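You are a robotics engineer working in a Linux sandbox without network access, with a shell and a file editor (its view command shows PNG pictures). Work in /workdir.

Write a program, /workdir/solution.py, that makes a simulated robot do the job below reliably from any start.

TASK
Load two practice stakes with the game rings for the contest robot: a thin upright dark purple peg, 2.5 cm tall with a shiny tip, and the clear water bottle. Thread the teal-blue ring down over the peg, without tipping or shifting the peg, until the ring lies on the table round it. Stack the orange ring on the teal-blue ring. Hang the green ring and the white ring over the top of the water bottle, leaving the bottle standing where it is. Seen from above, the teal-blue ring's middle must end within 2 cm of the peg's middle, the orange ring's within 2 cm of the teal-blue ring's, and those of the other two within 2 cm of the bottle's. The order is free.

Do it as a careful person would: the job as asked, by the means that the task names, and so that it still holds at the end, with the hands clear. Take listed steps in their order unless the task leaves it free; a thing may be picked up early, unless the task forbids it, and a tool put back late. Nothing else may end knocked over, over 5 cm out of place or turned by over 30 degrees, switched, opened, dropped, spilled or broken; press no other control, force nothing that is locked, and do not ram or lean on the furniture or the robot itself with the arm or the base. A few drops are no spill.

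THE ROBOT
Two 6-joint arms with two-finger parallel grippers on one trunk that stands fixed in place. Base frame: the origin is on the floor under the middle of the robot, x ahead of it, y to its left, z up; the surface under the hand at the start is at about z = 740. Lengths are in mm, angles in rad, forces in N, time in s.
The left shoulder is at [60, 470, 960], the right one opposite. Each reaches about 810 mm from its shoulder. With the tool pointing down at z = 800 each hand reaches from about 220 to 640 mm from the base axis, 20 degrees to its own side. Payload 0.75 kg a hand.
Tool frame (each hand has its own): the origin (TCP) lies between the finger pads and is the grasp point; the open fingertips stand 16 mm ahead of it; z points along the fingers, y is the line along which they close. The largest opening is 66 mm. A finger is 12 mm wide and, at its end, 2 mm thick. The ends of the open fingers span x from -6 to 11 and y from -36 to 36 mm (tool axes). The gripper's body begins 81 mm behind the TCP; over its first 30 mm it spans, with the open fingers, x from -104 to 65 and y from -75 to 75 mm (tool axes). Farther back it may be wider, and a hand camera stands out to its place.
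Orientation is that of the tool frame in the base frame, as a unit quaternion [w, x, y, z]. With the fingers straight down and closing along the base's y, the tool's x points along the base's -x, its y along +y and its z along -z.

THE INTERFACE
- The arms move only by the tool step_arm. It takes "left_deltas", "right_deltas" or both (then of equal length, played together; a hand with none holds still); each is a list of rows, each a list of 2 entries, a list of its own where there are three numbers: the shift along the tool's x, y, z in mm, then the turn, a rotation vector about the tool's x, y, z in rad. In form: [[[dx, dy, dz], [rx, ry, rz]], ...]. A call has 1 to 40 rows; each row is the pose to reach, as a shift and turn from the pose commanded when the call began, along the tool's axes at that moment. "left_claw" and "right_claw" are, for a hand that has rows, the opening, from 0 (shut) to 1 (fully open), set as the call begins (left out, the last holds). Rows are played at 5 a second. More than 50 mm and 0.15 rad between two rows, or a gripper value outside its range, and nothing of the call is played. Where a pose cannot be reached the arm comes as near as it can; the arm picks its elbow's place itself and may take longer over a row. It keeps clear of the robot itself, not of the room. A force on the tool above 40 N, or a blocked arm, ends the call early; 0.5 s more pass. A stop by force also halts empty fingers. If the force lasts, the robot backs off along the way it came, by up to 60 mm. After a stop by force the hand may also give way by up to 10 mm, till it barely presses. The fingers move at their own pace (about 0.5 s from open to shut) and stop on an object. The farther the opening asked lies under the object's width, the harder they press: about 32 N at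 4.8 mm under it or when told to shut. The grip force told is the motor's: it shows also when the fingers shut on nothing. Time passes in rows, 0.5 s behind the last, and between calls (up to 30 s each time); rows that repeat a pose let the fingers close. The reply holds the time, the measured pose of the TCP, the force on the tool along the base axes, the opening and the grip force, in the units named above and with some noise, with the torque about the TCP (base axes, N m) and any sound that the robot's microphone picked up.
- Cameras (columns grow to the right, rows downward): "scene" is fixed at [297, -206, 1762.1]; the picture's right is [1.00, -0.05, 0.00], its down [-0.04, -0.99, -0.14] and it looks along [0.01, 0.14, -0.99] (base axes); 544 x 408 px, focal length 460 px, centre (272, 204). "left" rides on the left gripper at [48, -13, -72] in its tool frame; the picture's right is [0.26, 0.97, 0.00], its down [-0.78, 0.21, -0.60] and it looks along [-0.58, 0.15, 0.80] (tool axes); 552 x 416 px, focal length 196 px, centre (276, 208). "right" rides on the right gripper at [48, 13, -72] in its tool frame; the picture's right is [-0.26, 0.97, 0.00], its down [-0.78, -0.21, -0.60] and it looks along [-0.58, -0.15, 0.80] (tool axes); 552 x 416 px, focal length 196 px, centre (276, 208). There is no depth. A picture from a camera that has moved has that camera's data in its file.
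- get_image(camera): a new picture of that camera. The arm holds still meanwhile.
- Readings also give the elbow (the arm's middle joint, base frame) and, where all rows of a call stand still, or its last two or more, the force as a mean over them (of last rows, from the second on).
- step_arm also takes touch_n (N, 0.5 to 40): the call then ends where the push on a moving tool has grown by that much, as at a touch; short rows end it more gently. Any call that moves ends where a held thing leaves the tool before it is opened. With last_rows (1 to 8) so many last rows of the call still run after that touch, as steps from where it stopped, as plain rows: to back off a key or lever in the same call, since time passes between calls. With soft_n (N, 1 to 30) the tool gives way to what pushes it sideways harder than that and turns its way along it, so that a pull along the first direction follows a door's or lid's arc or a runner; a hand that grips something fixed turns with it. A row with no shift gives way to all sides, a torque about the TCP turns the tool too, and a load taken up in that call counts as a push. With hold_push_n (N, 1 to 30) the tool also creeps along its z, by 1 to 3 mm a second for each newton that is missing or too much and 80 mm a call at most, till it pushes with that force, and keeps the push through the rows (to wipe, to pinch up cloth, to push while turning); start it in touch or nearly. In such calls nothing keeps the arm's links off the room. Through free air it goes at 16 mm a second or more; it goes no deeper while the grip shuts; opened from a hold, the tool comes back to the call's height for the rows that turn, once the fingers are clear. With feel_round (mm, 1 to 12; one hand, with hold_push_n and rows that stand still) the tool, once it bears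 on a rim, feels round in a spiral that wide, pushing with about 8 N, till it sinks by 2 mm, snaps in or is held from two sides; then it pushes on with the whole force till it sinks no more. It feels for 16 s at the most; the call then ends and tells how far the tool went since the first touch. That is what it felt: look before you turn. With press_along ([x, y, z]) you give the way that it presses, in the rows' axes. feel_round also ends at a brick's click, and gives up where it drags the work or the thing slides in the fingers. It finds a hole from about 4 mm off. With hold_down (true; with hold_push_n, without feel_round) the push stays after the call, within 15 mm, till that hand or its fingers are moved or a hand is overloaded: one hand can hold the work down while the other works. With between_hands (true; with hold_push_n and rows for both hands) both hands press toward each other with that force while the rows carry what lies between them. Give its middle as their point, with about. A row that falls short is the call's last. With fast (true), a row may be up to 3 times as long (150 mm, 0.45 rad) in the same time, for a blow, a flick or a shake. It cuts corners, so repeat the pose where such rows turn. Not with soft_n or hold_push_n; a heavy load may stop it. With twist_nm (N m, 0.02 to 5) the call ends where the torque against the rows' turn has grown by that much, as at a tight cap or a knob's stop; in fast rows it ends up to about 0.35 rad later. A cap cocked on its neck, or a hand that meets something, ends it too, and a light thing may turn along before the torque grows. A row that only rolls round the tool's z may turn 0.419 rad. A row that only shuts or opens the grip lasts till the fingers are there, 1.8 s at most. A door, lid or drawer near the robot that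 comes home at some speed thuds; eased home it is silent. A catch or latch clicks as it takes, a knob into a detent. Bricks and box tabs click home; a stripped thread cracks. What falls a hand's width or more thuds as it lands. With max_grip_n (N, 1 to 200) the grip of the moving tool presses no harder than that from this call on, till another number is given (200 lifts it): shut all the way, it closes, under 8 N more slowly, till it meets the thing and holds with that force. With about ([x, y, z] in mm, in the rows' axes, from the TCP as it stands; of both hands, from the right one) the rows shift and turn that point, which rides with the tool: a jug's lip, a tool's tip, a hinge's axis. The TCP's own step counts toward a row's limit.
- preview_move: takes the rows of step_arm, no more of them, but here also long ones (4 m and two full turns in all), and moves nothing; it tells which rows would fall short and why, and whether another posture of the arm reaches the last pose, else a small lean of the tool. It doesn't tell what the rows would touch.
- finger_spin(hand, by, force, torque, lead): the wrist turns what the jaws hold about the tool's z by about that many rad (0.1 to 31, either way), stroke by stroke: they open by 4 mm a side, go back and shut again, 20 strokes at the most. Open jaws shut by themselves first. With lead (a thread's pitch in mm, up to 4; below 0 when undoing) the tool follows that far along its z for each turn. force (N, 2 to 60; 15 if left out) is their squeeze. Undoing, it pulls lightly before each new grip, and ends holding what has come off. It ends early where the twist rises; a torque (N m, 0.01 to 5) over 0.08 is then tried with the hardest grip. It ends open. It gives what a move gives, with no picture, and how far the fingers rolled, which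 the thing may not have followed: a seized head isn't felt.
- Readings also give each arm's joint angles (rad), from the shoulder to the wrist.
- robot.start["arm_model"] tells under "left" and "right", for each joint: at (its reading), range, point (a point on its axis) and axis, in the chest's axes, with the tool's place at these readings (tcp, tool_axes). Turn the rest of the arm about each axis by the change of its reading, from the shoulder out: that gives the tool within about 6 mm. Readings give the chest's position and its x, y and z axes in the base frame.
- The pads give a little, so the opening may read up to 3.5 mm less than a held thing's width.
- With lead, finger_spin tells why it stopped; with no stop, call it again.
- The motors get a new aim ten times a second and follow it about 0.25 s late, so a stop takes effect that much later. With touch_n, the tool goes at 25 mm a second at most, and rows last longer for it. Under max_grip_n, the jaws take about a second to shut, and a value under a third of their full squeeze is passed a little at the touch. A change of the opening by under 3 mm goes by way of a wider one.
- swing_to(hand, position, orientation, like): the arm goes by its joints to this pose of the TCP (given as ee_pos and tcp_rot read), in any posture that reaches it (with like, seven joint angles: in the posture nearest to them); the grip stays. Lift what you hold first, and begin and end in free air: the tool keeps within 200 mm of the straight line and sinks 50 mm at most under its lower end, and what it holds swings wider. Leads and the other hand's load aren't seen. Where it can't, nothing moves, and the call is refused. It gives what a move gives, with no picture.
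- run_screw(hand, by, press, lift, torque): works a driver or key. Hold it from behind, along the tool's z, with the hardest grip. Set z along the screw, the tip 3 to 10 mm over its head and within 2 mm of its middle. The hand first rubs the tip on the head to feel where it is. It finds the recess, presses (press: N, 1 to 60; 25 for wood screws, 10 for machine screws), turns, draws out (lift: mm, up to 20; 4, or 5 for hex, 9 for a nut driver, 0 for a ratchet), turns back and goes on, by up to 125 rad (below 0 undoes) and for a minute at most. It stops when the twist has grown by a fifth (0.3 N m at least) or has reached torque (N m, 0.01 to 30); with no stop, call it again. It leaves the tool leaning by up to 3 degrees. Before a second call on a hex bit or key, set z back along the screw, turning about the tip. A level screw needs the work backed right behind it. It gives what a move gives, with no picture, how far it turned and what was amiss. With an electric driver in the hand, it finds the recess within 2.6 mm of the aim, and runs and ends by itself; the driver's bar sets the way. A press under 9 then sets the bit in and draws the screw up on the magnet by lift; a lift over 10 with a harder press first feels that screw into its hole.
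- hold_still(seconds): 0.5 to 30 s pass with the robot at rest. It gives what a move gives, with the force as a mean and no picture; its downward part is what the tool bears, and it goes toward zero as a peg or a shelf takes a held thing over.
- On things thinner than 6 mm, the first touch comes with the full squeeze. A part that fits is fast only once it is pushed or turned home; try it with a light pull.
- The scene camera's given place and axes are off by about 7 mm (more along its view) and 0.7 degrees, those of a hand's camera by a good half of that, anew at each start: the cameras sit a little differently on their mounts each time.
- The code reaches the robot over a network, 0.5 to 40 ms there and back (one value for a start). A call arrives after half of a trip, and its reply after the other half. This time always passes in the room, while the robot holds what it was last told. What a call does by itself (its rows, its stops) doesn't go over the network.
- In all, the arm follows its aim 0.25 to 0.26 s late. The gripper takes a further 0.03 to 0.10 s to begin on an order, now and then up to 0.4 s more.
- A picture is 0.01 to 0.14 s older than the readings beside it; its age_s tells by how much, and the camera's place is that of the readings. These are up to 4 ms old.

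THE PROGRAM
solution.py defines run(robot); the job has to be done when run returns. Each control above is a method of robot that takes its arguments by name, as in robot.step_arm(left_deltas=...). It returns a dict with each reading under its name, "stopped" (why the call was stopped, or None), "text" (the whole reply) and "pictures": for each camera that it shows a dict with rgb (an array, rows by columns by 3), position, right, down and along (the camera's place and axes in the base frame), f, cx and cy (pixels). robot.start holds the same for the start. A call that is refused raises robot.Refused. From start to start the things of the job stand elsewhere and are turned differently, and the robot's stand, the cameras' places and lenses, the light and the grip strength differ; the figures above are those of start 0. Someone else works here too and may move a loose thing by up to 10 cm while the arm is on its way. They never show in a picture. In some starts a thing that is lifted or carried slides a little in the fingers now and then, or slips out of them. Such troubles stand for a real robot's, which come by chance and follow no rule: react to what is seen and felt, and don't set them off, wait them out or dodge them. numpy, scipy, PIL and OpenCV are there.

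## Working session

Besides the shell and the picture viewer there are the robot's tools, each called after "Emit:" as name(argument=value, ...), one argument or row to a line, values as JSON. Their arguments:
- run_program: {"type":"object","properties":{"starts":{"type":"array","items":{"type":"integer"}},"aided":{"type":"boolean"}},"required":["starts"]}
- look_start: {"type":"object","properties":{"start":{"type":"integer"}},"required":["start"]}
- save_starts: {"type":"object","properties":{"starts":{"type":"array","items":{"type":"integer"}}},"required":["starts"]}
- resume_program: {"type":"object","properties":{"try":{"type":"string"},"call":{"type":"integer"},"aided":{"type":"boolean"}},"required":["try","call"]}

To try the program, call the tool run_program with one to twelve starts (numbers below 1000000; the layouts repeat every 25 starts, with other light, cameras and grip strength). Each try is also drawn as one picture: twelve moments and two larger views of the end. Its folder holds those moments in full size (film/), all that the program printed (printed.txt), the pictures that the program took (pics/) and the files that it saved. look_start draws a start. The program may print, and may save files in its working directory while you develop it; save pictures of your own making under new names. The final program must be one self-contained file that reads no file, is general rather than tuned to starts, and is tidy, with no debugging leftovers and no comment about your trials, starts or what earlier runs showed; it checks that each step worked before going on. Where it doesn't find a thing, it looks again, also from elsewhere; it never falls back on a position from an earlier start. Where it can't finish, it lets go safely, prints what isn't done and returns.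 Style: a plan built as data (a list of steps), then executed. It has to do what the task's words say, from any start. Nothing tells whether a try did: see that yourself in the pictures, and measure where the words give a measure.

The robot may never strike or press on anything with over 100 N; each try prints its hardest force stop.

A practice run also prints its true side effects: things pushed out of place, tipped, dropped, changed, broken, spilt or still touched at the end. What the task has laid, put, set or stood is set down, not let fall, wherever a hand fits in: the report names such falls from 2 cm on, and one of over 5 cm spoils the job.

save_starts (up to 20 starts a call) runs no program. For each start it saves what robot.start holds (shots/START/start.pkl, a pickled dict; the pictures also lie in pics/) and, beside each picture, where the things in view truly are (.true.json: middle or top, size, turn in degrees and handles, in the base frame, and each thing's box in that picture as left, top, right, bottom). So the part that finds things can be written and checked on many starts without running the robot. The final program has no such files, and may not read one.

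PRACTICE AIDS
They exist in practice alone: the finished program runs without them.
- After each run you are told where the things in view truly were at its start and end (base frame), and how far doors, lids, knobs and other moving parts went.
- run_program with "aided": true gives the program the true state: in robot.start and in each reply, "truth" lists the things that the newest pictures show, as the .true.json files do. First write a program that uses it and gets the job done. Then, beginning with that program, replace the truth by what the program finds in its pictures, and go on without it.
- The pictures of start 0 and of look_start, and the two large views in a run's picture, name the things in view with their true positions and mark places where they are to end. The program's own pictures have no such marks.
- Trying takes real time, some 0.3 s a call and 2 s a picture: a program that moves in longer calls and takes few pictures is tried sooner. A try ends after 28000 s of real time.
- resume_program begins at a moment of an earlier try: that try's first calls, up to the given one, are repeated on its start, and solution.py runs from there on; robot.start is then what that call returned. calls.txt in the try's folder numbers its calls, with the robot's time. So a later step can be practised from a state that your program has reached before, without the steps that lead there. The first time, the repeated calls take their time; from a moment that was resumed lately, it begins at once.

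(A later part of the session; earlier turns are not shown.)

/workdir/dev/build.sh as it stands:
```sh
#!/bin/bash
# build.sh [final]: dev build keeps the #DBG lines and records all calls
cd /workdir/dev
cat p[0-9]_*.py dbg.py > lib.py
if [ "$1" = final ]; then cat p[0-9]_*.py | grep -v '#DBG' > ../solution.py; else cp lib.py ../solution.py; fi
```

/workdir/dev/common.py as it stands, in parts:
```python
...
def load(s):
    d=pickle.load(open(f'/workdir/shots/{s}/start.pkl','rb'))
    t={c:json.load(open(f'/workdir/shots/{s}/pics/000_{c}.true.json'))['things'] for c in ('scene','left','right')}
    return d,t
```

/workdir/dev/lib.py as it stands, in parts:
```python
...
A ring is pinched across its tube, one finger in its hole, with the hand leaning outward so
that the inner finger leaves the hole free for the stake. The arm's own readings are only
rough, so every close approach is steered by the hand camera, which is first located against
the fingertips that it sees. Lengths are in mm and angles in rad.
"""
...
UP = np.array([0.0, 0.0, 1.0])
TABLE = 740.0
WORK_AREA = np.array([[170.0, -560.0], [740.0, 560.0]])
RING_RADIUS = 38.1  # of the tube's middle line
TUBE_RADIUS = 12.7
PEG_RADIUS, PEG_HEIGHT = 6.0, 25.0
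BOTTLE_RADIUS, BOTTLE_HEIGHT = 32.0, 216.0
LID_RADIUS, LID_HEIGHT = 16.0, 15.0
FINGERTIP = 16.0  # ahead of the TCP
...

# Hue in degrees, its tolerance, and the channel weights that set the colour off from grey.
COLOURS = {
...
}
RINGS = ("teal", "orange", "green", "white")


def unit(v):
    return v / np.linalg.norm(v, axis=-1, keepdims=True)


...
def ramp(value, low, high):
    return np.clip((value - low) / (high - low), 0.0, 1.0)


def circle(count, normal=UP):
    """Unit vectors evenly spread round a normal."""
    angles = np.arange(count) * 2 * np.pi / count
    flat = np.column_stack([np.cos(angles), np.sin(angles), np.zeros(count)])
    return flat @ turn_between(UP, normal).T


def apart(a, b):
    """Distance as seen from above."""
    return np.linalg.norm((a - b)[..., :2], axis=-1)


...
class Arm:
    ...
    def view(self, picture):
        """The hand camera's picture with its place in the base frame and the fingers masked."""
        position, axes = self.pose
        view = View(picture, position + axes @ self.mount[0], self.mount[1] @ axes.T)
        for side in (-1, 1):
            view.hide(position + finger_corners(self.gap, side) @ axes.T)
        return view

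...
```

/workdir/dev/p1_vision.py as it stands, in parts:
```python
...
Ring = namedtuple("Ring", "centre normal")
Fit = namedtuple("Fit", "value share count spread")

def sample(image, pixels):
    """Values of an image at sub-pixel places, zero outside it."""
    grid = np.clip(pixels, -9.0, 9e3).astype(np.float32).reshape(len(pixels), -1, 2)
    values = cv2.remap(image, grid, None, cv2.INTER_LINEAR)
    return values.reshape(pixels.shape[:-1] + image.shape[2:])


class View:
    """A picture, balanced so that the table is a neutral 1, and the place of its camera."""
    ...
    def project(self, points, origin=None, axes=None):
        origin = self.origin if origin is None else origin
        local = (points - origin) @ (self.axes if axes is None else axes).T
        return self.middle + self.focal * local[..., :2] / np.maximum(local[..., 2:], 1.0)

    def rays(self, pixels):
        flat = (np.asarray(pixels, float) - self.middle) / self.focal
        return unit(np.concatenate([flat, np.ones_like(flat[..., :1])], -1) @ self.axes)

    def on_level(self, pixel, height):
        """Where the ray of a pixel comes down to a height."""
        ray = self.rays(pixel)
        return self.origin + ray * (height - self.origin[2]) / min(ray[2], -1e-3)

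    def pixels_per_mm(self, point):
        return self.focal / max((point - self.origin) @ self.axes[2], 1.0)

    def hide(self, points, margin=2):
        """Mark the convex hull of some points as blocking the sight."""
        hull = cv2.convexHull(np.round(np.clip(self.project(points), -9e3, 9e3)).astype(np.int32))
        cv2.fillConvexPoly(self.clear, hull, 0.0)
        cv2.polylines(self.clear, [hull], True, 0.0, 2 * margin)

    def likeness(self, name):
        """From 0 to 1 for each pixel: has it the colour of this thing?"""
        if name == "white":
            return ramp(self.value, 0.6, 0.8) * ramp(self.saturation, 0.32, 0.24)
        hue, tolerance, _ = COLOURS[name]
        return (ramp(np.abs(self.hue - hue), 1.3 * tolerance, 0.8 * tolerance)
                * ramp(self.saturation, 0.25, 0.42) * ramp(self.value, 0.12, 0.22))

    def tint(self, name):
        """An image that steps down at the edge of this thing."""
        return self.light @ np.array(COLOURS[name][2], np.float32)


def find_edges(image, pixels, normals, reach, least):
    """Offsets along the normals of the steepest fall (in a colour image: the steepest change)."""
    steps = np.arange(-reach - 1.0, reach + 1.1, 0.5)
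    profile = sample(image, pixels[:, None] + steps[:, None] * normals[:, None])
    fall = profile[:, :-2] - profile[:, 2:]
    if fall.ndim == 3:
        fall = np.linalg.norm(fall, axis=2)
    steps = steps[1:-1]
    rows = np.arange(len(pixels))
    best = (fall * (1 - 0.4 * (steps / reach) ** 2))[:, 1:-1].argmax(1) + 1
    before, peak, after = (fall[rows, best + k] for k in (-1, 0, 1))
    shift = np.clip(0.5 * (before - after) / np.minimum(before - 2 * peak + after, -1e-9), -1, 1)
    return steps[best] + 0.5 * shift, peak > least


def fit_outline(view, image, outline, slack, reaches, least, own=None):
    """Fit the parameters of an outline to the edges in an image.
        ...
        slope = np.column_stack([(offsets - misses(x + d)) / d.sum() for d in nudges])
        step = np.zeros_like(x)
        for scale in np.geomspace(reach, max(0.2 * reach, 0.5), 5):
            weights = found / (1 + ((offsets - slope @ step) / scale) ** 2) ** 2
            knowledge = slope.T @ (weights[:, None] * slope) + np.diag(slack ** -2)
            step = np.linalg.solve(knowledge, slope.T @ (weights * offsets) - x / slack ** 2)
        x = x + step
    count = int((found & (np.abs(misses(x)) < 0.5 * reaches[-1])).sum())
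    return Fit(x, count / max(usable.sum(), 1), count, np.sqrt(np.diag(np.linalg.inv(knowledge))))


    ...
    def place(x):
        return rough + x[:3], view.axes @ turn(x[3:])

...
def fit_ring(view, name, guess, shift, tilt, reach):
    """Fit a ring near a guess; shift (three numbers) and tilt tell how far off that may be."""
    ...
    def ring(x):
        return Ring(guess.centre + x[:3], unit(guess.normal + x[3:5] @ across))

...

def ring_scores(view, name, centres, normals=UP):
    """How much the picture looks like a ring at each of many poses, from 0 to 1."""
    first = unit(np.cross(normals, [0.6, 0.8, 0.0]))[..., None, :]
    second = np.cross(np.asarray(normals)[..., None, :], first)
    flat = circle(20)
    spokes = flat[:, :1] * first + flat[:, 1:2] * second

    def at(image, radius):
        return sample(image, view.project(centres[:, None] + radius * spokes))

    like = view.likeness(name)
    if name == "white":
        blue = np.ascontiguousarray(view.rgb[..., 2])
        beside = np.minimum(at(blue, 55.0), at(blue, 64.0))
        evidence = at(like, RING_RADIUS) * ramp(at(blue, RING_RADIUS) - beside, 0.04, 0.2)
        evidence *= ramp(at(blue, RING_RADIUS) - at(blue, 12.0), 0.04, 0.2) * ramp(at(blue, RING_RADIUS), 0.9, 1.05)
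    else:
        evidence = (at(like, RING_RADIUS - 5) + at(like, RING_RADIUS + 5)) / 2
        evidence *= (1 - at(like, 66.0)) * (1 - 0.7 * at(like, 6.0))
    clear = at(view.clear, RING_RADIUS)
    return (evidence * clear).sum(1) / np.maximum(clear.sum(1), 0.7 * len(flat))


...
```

View /workdir/dev/h.png

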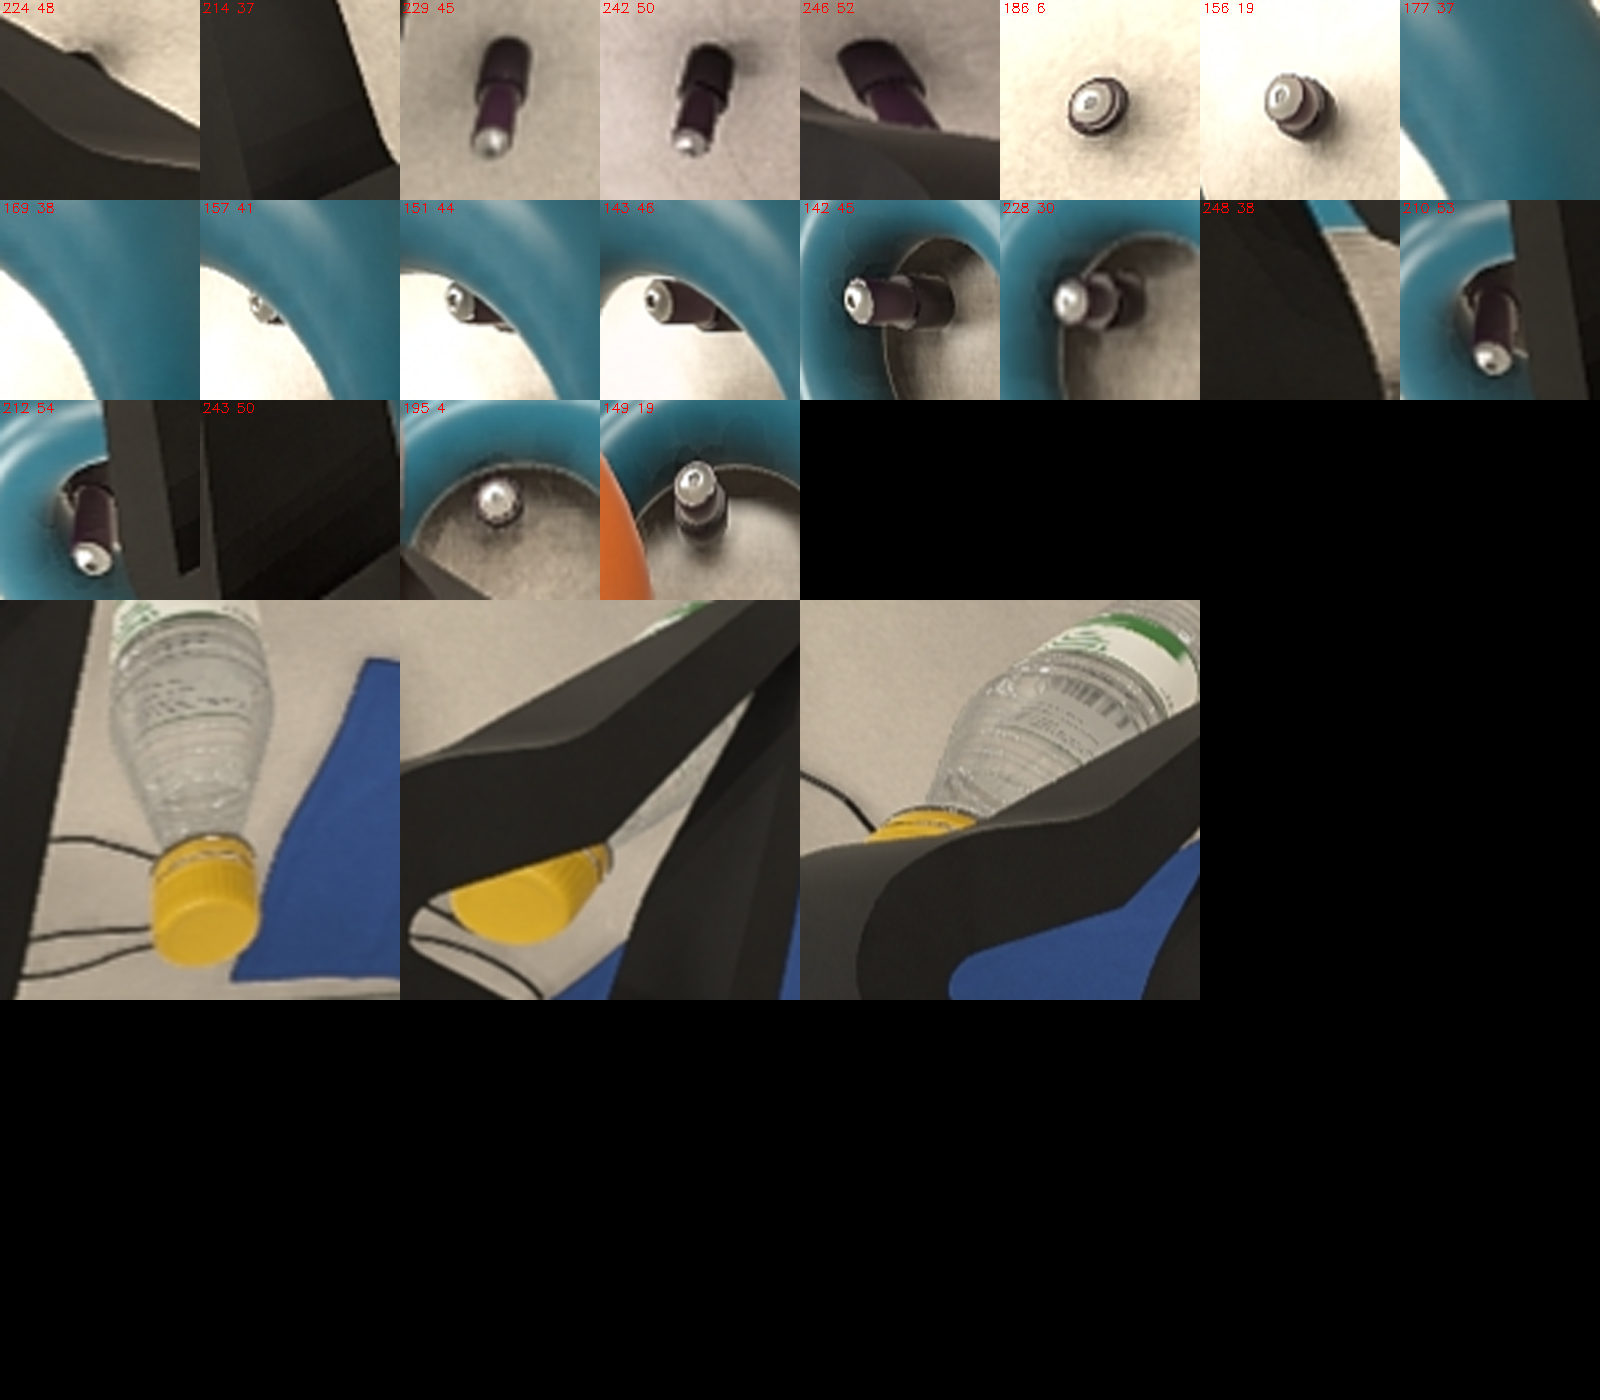

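```bash
cd /workdir/dev; mkdir -p old; cp p*.py old/; python - <<'EOF'
s=open('p0_head.py').read()
s=s.replace('''that the inner finger leaves the hole free for the stake. The arm's own readings are only
rough, so every close approach is steered by the hand camera, which is first located against
the fingertips that it sees. Lengths are in mm and angles in rad.''','''that the inner finger leaves the hole free for the stake. The arms' own readings are only
rough, so every picture goes into one filter that tracks both the places of the things and
the errors of the joints, and every close approach is steered by the hand camera.
Lengths are in mm and angles in rad.''')
s=s.replace('WORK_AREA = np.array([[170.0, -560.0], [740.0, 560.0]])','WORK_AREA = np.array([[170.0, -620.0], [740.0, 620.0]])')
s=s.replace('LID_RADIUS, LID_HEIGHT = 16.0, 15.0','LID_RADIUS, LID_HEIGHT = 16.0, 18.0')
a=s.index('# Hue in degrees'); b=s.index('RINGS =')
s=s[:a]+'''# Hue in degrees and its tolerance.
COLOURS = {"teal": (200.0, 10.0), "orange": (21.0, 10.0), "green": (147.0, 14.0), "lid": (47.0, 11.0)}
'''+s[b:]
s=s.replace('''RINGS = ("teal", "orange", "green", "white")
''','''RINGS = ("teal", "orange", "green", "white")

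# The height of each thing's mark while it is on the table. The marks are the top of the
# bottle's lid, the foot of the peg and the middle of a ring.
LEVELS = {"bottle": TABLE + BOTTLE_HEIGHT, "peg": TABLE, **dict.fromkeys(RINGS, TABLE + TUBE_RADIUS)}
''')
open('p0_head.py','w').write(s)

s=open('p1_vision.py').read()
s=s.replace('Fit = namedtuple("Fit", "value share count spread")','Fit = namedtuple("Fit", "value share count covariance")')
s=s.replace('np.sqrt(np.diag(np.linalg.inv(knowledge))))','np.linalg.inv(knowledge))')
s=s.replace('hue, tolerance, _ = COLOURS[name]','hue, tolerance = COLOURS[name]')
a=s.index('    def tint(self'); b=s.index('def find_edges')
s=s[:a].rstrip()+'\n\n\n'+s[b:]
s=s.replace('''    def likeness(self''','''    def hide_balls(self, middles, radii):
        for middle, radius in zip(middles, np.broadcast_to(radii, len(middles))):
            if (middle - self.origin) @ self.axes[2] > radius:
                self.hide(middle + radius * circle(12, unit(middle - self.origin)))

    def hide_ring(self, ring):
        self.hide_balls(ring.centre + RING_RADIUS * circle(36, ring.normal), TUBE_RADIUS + 0.7)

    def likeness(self''')
a=s.index('def ring_scores'); 
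s=s[:a]+'''def ring_scores(view, name, centres):
    """How much the picture looks like a flat ring at each of many places, from 0 to 1."""
    spokes = circle(20)
    pixels = {radius: view.project(centres[:, None] + radius * spokes) for radius in (9.0, RING_RADIUS, 58.0, 66.0)}
    like = view.likeness(name)
    evidence = sample(like, pixels[RING_RADIUS])
    if name == "white":
        hole, tube, *beside = (sample(np.ascontiguousarray(view.rgb[..., 2]), at) for at in pixels.values())
        evidence *= ramp(tube - np.minimum(*beside), 0.04, 0.2) * ramp(tube - hole, 0.04, 0.2) * ramp(tube, 0.9, 1.05)
    else:
        evidence *= (1 - sample(like, pixels[66.0])) * (1 - 0.7 * sample(like, pixels[9.0]))
    clear = sample(view.clear, pixels[RING_RADIUS])
    return (evidence * clear).sum(1) / np.maximum(clear.sum(1), 0.7 * len(spokes))


def find_ring(view, name, expected=None):
    """Look for a ring where it is expected, and then all over the table."""

    def fit_near(ring):
        far = np.linalg.norm(ring.centre - view.origin) > 600
        return fit_ring(view, name, ring, (30, 30, 0.5 if far else 30), 0.02 if far else 0.2, 9.0)

    fits = []
    if expected is not None and view.shows(expected.centre, 40):
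        fits.append(fit_near(expected))
        if fits[0].share > 0.8 and fits[0].count >= 30:
            return fits[0]
    xs, ys = (np.arange(low, high, 6.0) for low, high in WORK_AREA.T)
    centres = np.stack(np.meshgrid(xs, ys, [LEVELS[name]]), -1).reshape(-1, 3)
    centres = centres[view.shows(centres)]
    scores = ring_scores(view, name, centres) if len(centres) else np.zeros(1)
    while len(fits) < 3 and scores.max() > 0.4:
        centre = centres[scores.argmax()]
        scores[apart(centres, centre) < 30] = 0
        fits.append(fit_near(Ring(centre, UP)))
    fits = [fit for fit in fits if fit.share > 0.6 and fit.count >= 45]
    return max(fits, key=lambda fit: fit.count, default=None)


def blobs(mask):
    """Area and middle pixel of each connected patch."""
    _, _, stats, middles = cv2.connectedComponentsWithStats(mask.astype(np.uint8))
    return zip(stats[1:, cv2.CC_STAT_AREA], middles[1:])


def in_play(point):
    return np.all((WORK_AREA[0] < point[:2]) & (point[:2] < WORK_AREA[1]))


def rims(*radius_and_height):
    """Points on level circles round the vertical axis."""
    return np.vstack([radius * circle(60) + height * UP for radius, height in radius_and_height])


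LID = rims((LID_RADIUS - 1.2, 0.0), (LID_RADIUS, -1.2), (LID_RADIUS, -LID_HEIGHT))
PEG = rims((PEG_RADIUS, 0.0), (PEG_RADIUS - 0.5, 9.0), (4.2, PEG_HEIGHT - 2), (2.5, PEG_HEIGHT))


def silhouette(view, points, count=48):
    """Points spread evenly along the outline of a convex body, its normals there, and its area."""
    pixels = view.project(points).astype(np.float32)
    hull = cv2.convexHull(pixels, returnPoints=False)[:, 0]
    loop = np.append(hull, hull[0])
    sides = np.diff(pixels[loop], axis=0)
    lengths = np.append(0, np.cumsum(np.linalg.norm(sides, axis=1)))
    spots = (np.arange(count) + 0.5) / count * lengths[-1]
    spread = np.column_stack([np.interp(spots, lengths, points[loop, axis]) for axis in range(3)])
    normals = unit(sides[np.searchsorted(lengths, spots) - 1][:, ::-1] * [1, -1])
    return spread, normals, cv2.contourArea(pixels[hull])


def fit_body(view, image, shape, guess, shift, reach, own=None):
    """Fit the place of an upright convex body near a guess."""
    points, normals, _ = silhouette(view, guess + shape)
    scale = view.pixels_per_mm(guess)
    reaches = np.geomspace(max(3.0, reach * scale), max(2.0, 1.5 * scale), 5)
    fit = fit_outline(view, image, lambda x: (view.project(points + x), normals, np.ones(len(points), bool)),
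                      shift, reaches, 0.04, own)
    return fit._replace(value=guess + fit.value)


def find_lid(view, expected=None):
    """Look for the middle of the top of the bottle's lid."""
    like = view.likeness("lid")
    guesses = [expected] if expected is not None and view.shows(expected) else []
    for area, pixel in blobs(like * view.clear > 0.5):
        top = view.on_level(pixel, LEVELS["bottle"] - LID_HEIGHT / 2) + UP * LID_HEIGHT / 2
        if area >= 25 and in_play(top) and view.shows(top) and 0.4 < area / silhouette(view, top + LID)[2] < 1.7:
            guesses.append(top)
    yellow = view.light @ np.float32([0.5, 0.5, -1.0])
    fits = [fit_body(view, yellow, LID, top, (30, 30, 0.5 if apart(top, view.origin) > 400 else 15), 7.0, like)
            for top in guesses]
    fits = [fit for fit in fits if fit.share > 0.7 and fit.count >= 16]
    return max(fits, key=lambda fit: fit.count, default=None)


def peg_score(view, foot):
    """How much the picture shows a small dark purple thing standing alone at a place."""
    points, normals, _ = silhouette(view, foot + PEG, 24)
    edge = view.project(points)
    body = np.vstack([edge + share * (edge.mean(0) - edge) for share in (0.15, 0.5)])
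    around = np.vstack([edge + (1.5 + mm * view.pixels_per_mm(foot)) * normals for mm in (3, 8, 14)])
    around = around[sample(view.clear, around) > 0.9]
    if len(around) < 30:
        return 0.0
    dark = np.percentile(sample(view.value, body), 20)
    dim, usual = np.percentile(sample(view.value, around), (6, 60))
    purple = np.percentile(sample(view.rgb, body) @ [0.5, -1.0, 0.5], 75)
    return (dim - dark) / max(usual, 0.8) * (0.6 + 0.4 * ramp(purple, 0.005, 0.03))


def peg_hunches(view):
    """Places where the peg may stand, as (score, foot), the likeliest first."""
    found = []
    for limit in (0.6, 0.42, 0.28):
        dark = cv2.morphologyEx(((view.value < limit) * view.clear).astype(np.uint8), cv2.MORPH_CLOSE, None)
        for area, pixel in blobs(dark):
            foot = view.on_level(pixel, TABLE + 0.4 * PEG_HEIGHT) - 0.4 * PEG_HEIGHT * UP
            if area >= 4 and in_play(foot) and view.shows(foot):
                size = area / max(silhouette(view, foot + PEG)[2], 1.0)
                if 0.25 < size < 1.7:
                    found.append((peg_score(view, foot) * (1 - 0.3 * abs(np.log(size))), foot))
    found = sorted((item for item in found if item[0] > 0.05), key=lambda item: -item[0])
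    return [item for k, item in enumerate(found) if all(apart(item[1], other[1]) > 15 for other in found[:k])]


def find_peg(view, expected, within=140.0):
    """Look for the foot of the peg near a place. It can be told for sure only from close by."""
    guesses = [foot for _, foot in peg_hunches(view) if apart(foot, expected) < within][:4] + [expected]
    fits = [fit_body(view, -view.value, PEG, foot, (10, 10, 0.5), 5.0) for foot in guesses
            if view.shows(foot) and np.linalg.norm(foot - view.origin) < 280]
    scored = [(fit.share * peg_score(view, fit.value), fit) for fit in fits if fit.share > 0.7 and fit.count >= 24]
    score, fit = max(scored, key=lambda item: item[0], default=(0.0, None))
    return fit if score > 0.12 else None
'''
s=s.replace('''    def rays(self, pixels):''','''    def shows(self, points, margin=0):
        """Whether points lie in the picture, or at most some pixels beyond its border."""
        inside = np.abs(self.project(points) - self.middle) < self.middle + margin
        return inside.all(-1) & ((points - self.origin) @ self.axes[2] > 40)

    def rays(self, pixels):''')
open('p1_vision.py','w').write(s)
EOF
./build.sh; cat > t_peg2.py <<'EOF'
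import sys,pickle,time; sys.path.insert(0,'/workdir/dev')
import numpy as np
import lib; from lib import *
V=pickle.load(open('views.pkl','rb'))
for i,w in enumerate(V):
    v=View(w['pic'],w['origin'],w['axes'])
    for f in w['fingers']: v.hide(f)
    line=''
    for t in w['truth']:
        if 'centre' not in t: continue
        c=np.array(t['centre']); d=np.linalg.norm(c-v.origin)
        if t['name'][:3]=='ste' and d<300:
            foot=c-12*UP; t0=time.time(); f=find_peg(v,foot+[3,2,0]); H=peg_hunches(v)
            line+=f" peg d{d:.0f} clear{sample(v.clear,v.project(foot+PEG)[None]).mean():.1f} "+(f"{f.value-foot} s{f.share:.2f} n{f.count} sc{peg_score(v,f.value):.2f}" if f else 'None')+str([(round(float(s),2),int(apart(p,foot))) for s,p in H[:3]])+f' {time.time()-t0:.2f}'
        if t['name']=='lid' and d<400:
            top=c+6*UP; f=find_lid(v,None)
            cl=sample(v.clear,v.project(top+LID)[None]).mean()
            if cl>.3: line+=f" | lid d{d:.0f} clear{cl:.1f} "+(f"{f.value-top} along {(f.value-top)@unit(top-v.origin):.1f} s{f.share:.2f} n{f.count}" if f else 'None')
    if line: print(i,line)
EOF
python t_peg2.py
```

```text
0  peg d275 clear0.0 None[(0.06, 111), (0.06, 98)] 0.03
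6  peg d224 clear0.0 None[(0.16, 542), (0.13, 181), (0.13, 666)] 0.02
10  peg d184 clear0.0 None[(0.05, 141)] 0.02
13  peg d214 clear0.0 None[(0.11, 534)] 0.02
14  | lid d307 clear1.0 [ 2.5 -3.7 -3. ] along 4.4 s1.00 n48
15  peg d266 clear0.0 None[(0.12, 515)] 0.02
17  | lid d259 clear1.0 [ 1.8  0.4 -3. ] along 3.2 s0.98 n47
18  peg d229 clear1.0 [ 0.1 -0.3  0. ] s0.98 n47 sc0.55[(0.55, 2), (0.08, 153)] 0.03
20  | lid d226 clear0.4 None
21  | lid d273 clear1.0 [ 1.7  0.3 -2.6] along 2.7 s1.00 n48
30  peg d242 clear1.0 [ 0.5 -0.3  0. ] s0.96 n46 sc0.66[(0.62, 2), (0.43, 270), (0.06, 104)] 0.03
37  peg d265 clear0.7 [-2.  2.  0.] s0.86 n36 sc0.55[(0.56, 4), (0.06, 149), (0.05, 231)] 0.04
39  | lid d323 clear1.0 [ 2.1 -2.8 -3.9] along 4.6 s0.94 n45
40  | lid d371 clear1.0 [ 1.9 -2.2 -3.7] along 4.0 s1.00 n47
41  | lid d362 clear1.0 [ 2.  -1.9 -2.8] along 3.6 s1.00 n48
42  | lid d360 clear1.0 [ 2.6 -2.5 -4.2] along 4.9 s1.00 n48
43  peg d246 clear0.2 None[(0.17, 362), (0.08, 370), (0.05, 238)] 0.02
44  | lid d363 clear1.0 [ 7.4  1.1 -4.8] along 8.2 s1.00 n48
47  | lid d378 clear0.5 [ 8.9 -0.6 -6.2] along 10.2 s0.93 n28
48  | lid d325 clear1.0 [ 5.9  1.8 -4.4] along 7.0 s0.98 n47
49  | lid d340 clear1.0 [ 6.2  2.3 -4.2] along 7.0 s1.00 n48
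51  | lid d292 clear0.4 None
52  | lid d302 clear1.0 [ 0.1  4.2 -4. ] along 4.8 s1.00 n48
55  | lid d322 clear1.0 [-1.8  1.9 -2.4] along 0.3 s0.98 n47
59  peg d296 clear0.5 None[(0.07, 242)] 0.02
60  peg d295 clear0.5 None[] 0.02
61  peg d289 clear0.7 None[(0.17, 241), (0.11, 283)] 0.02
62  peg d289 clear0.5 None[(0.29, 286), (0.18, 241), (0.09, 283)] 0.02
63  peg d289 clear0.5 None[(0.44, 286), (0.15, 246), (0.11, 283)] 0.02
65  peg d186 clear1.0 [ 0.4 -1.   0.1] s0.90 n43 sc0.26[(0.28, 3), (0.08, 202), (0.08, 137)] 0.04
66  peg d156 clear1.0 [ 0.6 -1.2  0.1] s0.83 n40 sc0.37[(0.44, 4), (0.12, 99), (0.1, 514)] 0.04
67  peg d177 clear1.0 None[(0.12, 80), (0.08, 89)] 0.02 | lid d284 clear0.3 None
68  peg d169 clear1.0 None[(0.13, 73), (0.07, 60), (0.06, 88)] 0.03
69  peg d157 clear1.0 None[(0.12, 74), (0.09, 59), (0.07, 88)] 0.03
70  peg d151 clear1.0 None[(0.11, 75), (0.08, 58), (0.08, 88)] 0.03
71  peg d143 clear1.0 None[(0.21, 5), (0.12, 528), (0.08, 57)] 0.04
72  peg d142 clear1.0 None[(0.05, 87)] 0.03
73  peg d228 clear1.0 None[(0.17, 306), (0.07, 87)] 0.03 | lid d283 clear0.7 None
74  peg d248 clear0.0 None[] 0.02
75  peg d210 clear0.7 None[(0.19, 210), (0.16, 5), (0.09, 41)] 0.02
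76  peg d212 clear0.7 None[(0.2, 212), (0.09, 42)] 0.02
77  peg d205 clear0.5 None[(0.23, 211), (0.21, 151), (0.05, 174)] 0.02
78  peg d205 clear0.3 None[(0.2, 212)] 0.02
79  peg d205 clear0.3 None[(0.37, 170), (0.19, 211)] 0.02
80  peg d243 clear0.0 None[(0.35, 148), (0.16, 176), (0.15, 265)] 0.02
81  peg d195 clear1.0 None[(0.21, 58), (0.15, 533), (0.08, 199)] 0.03
82  peg d149 clear1.0 None[(0.22, 73), (0.2, 400), (0.1, 83)] 0.04
```

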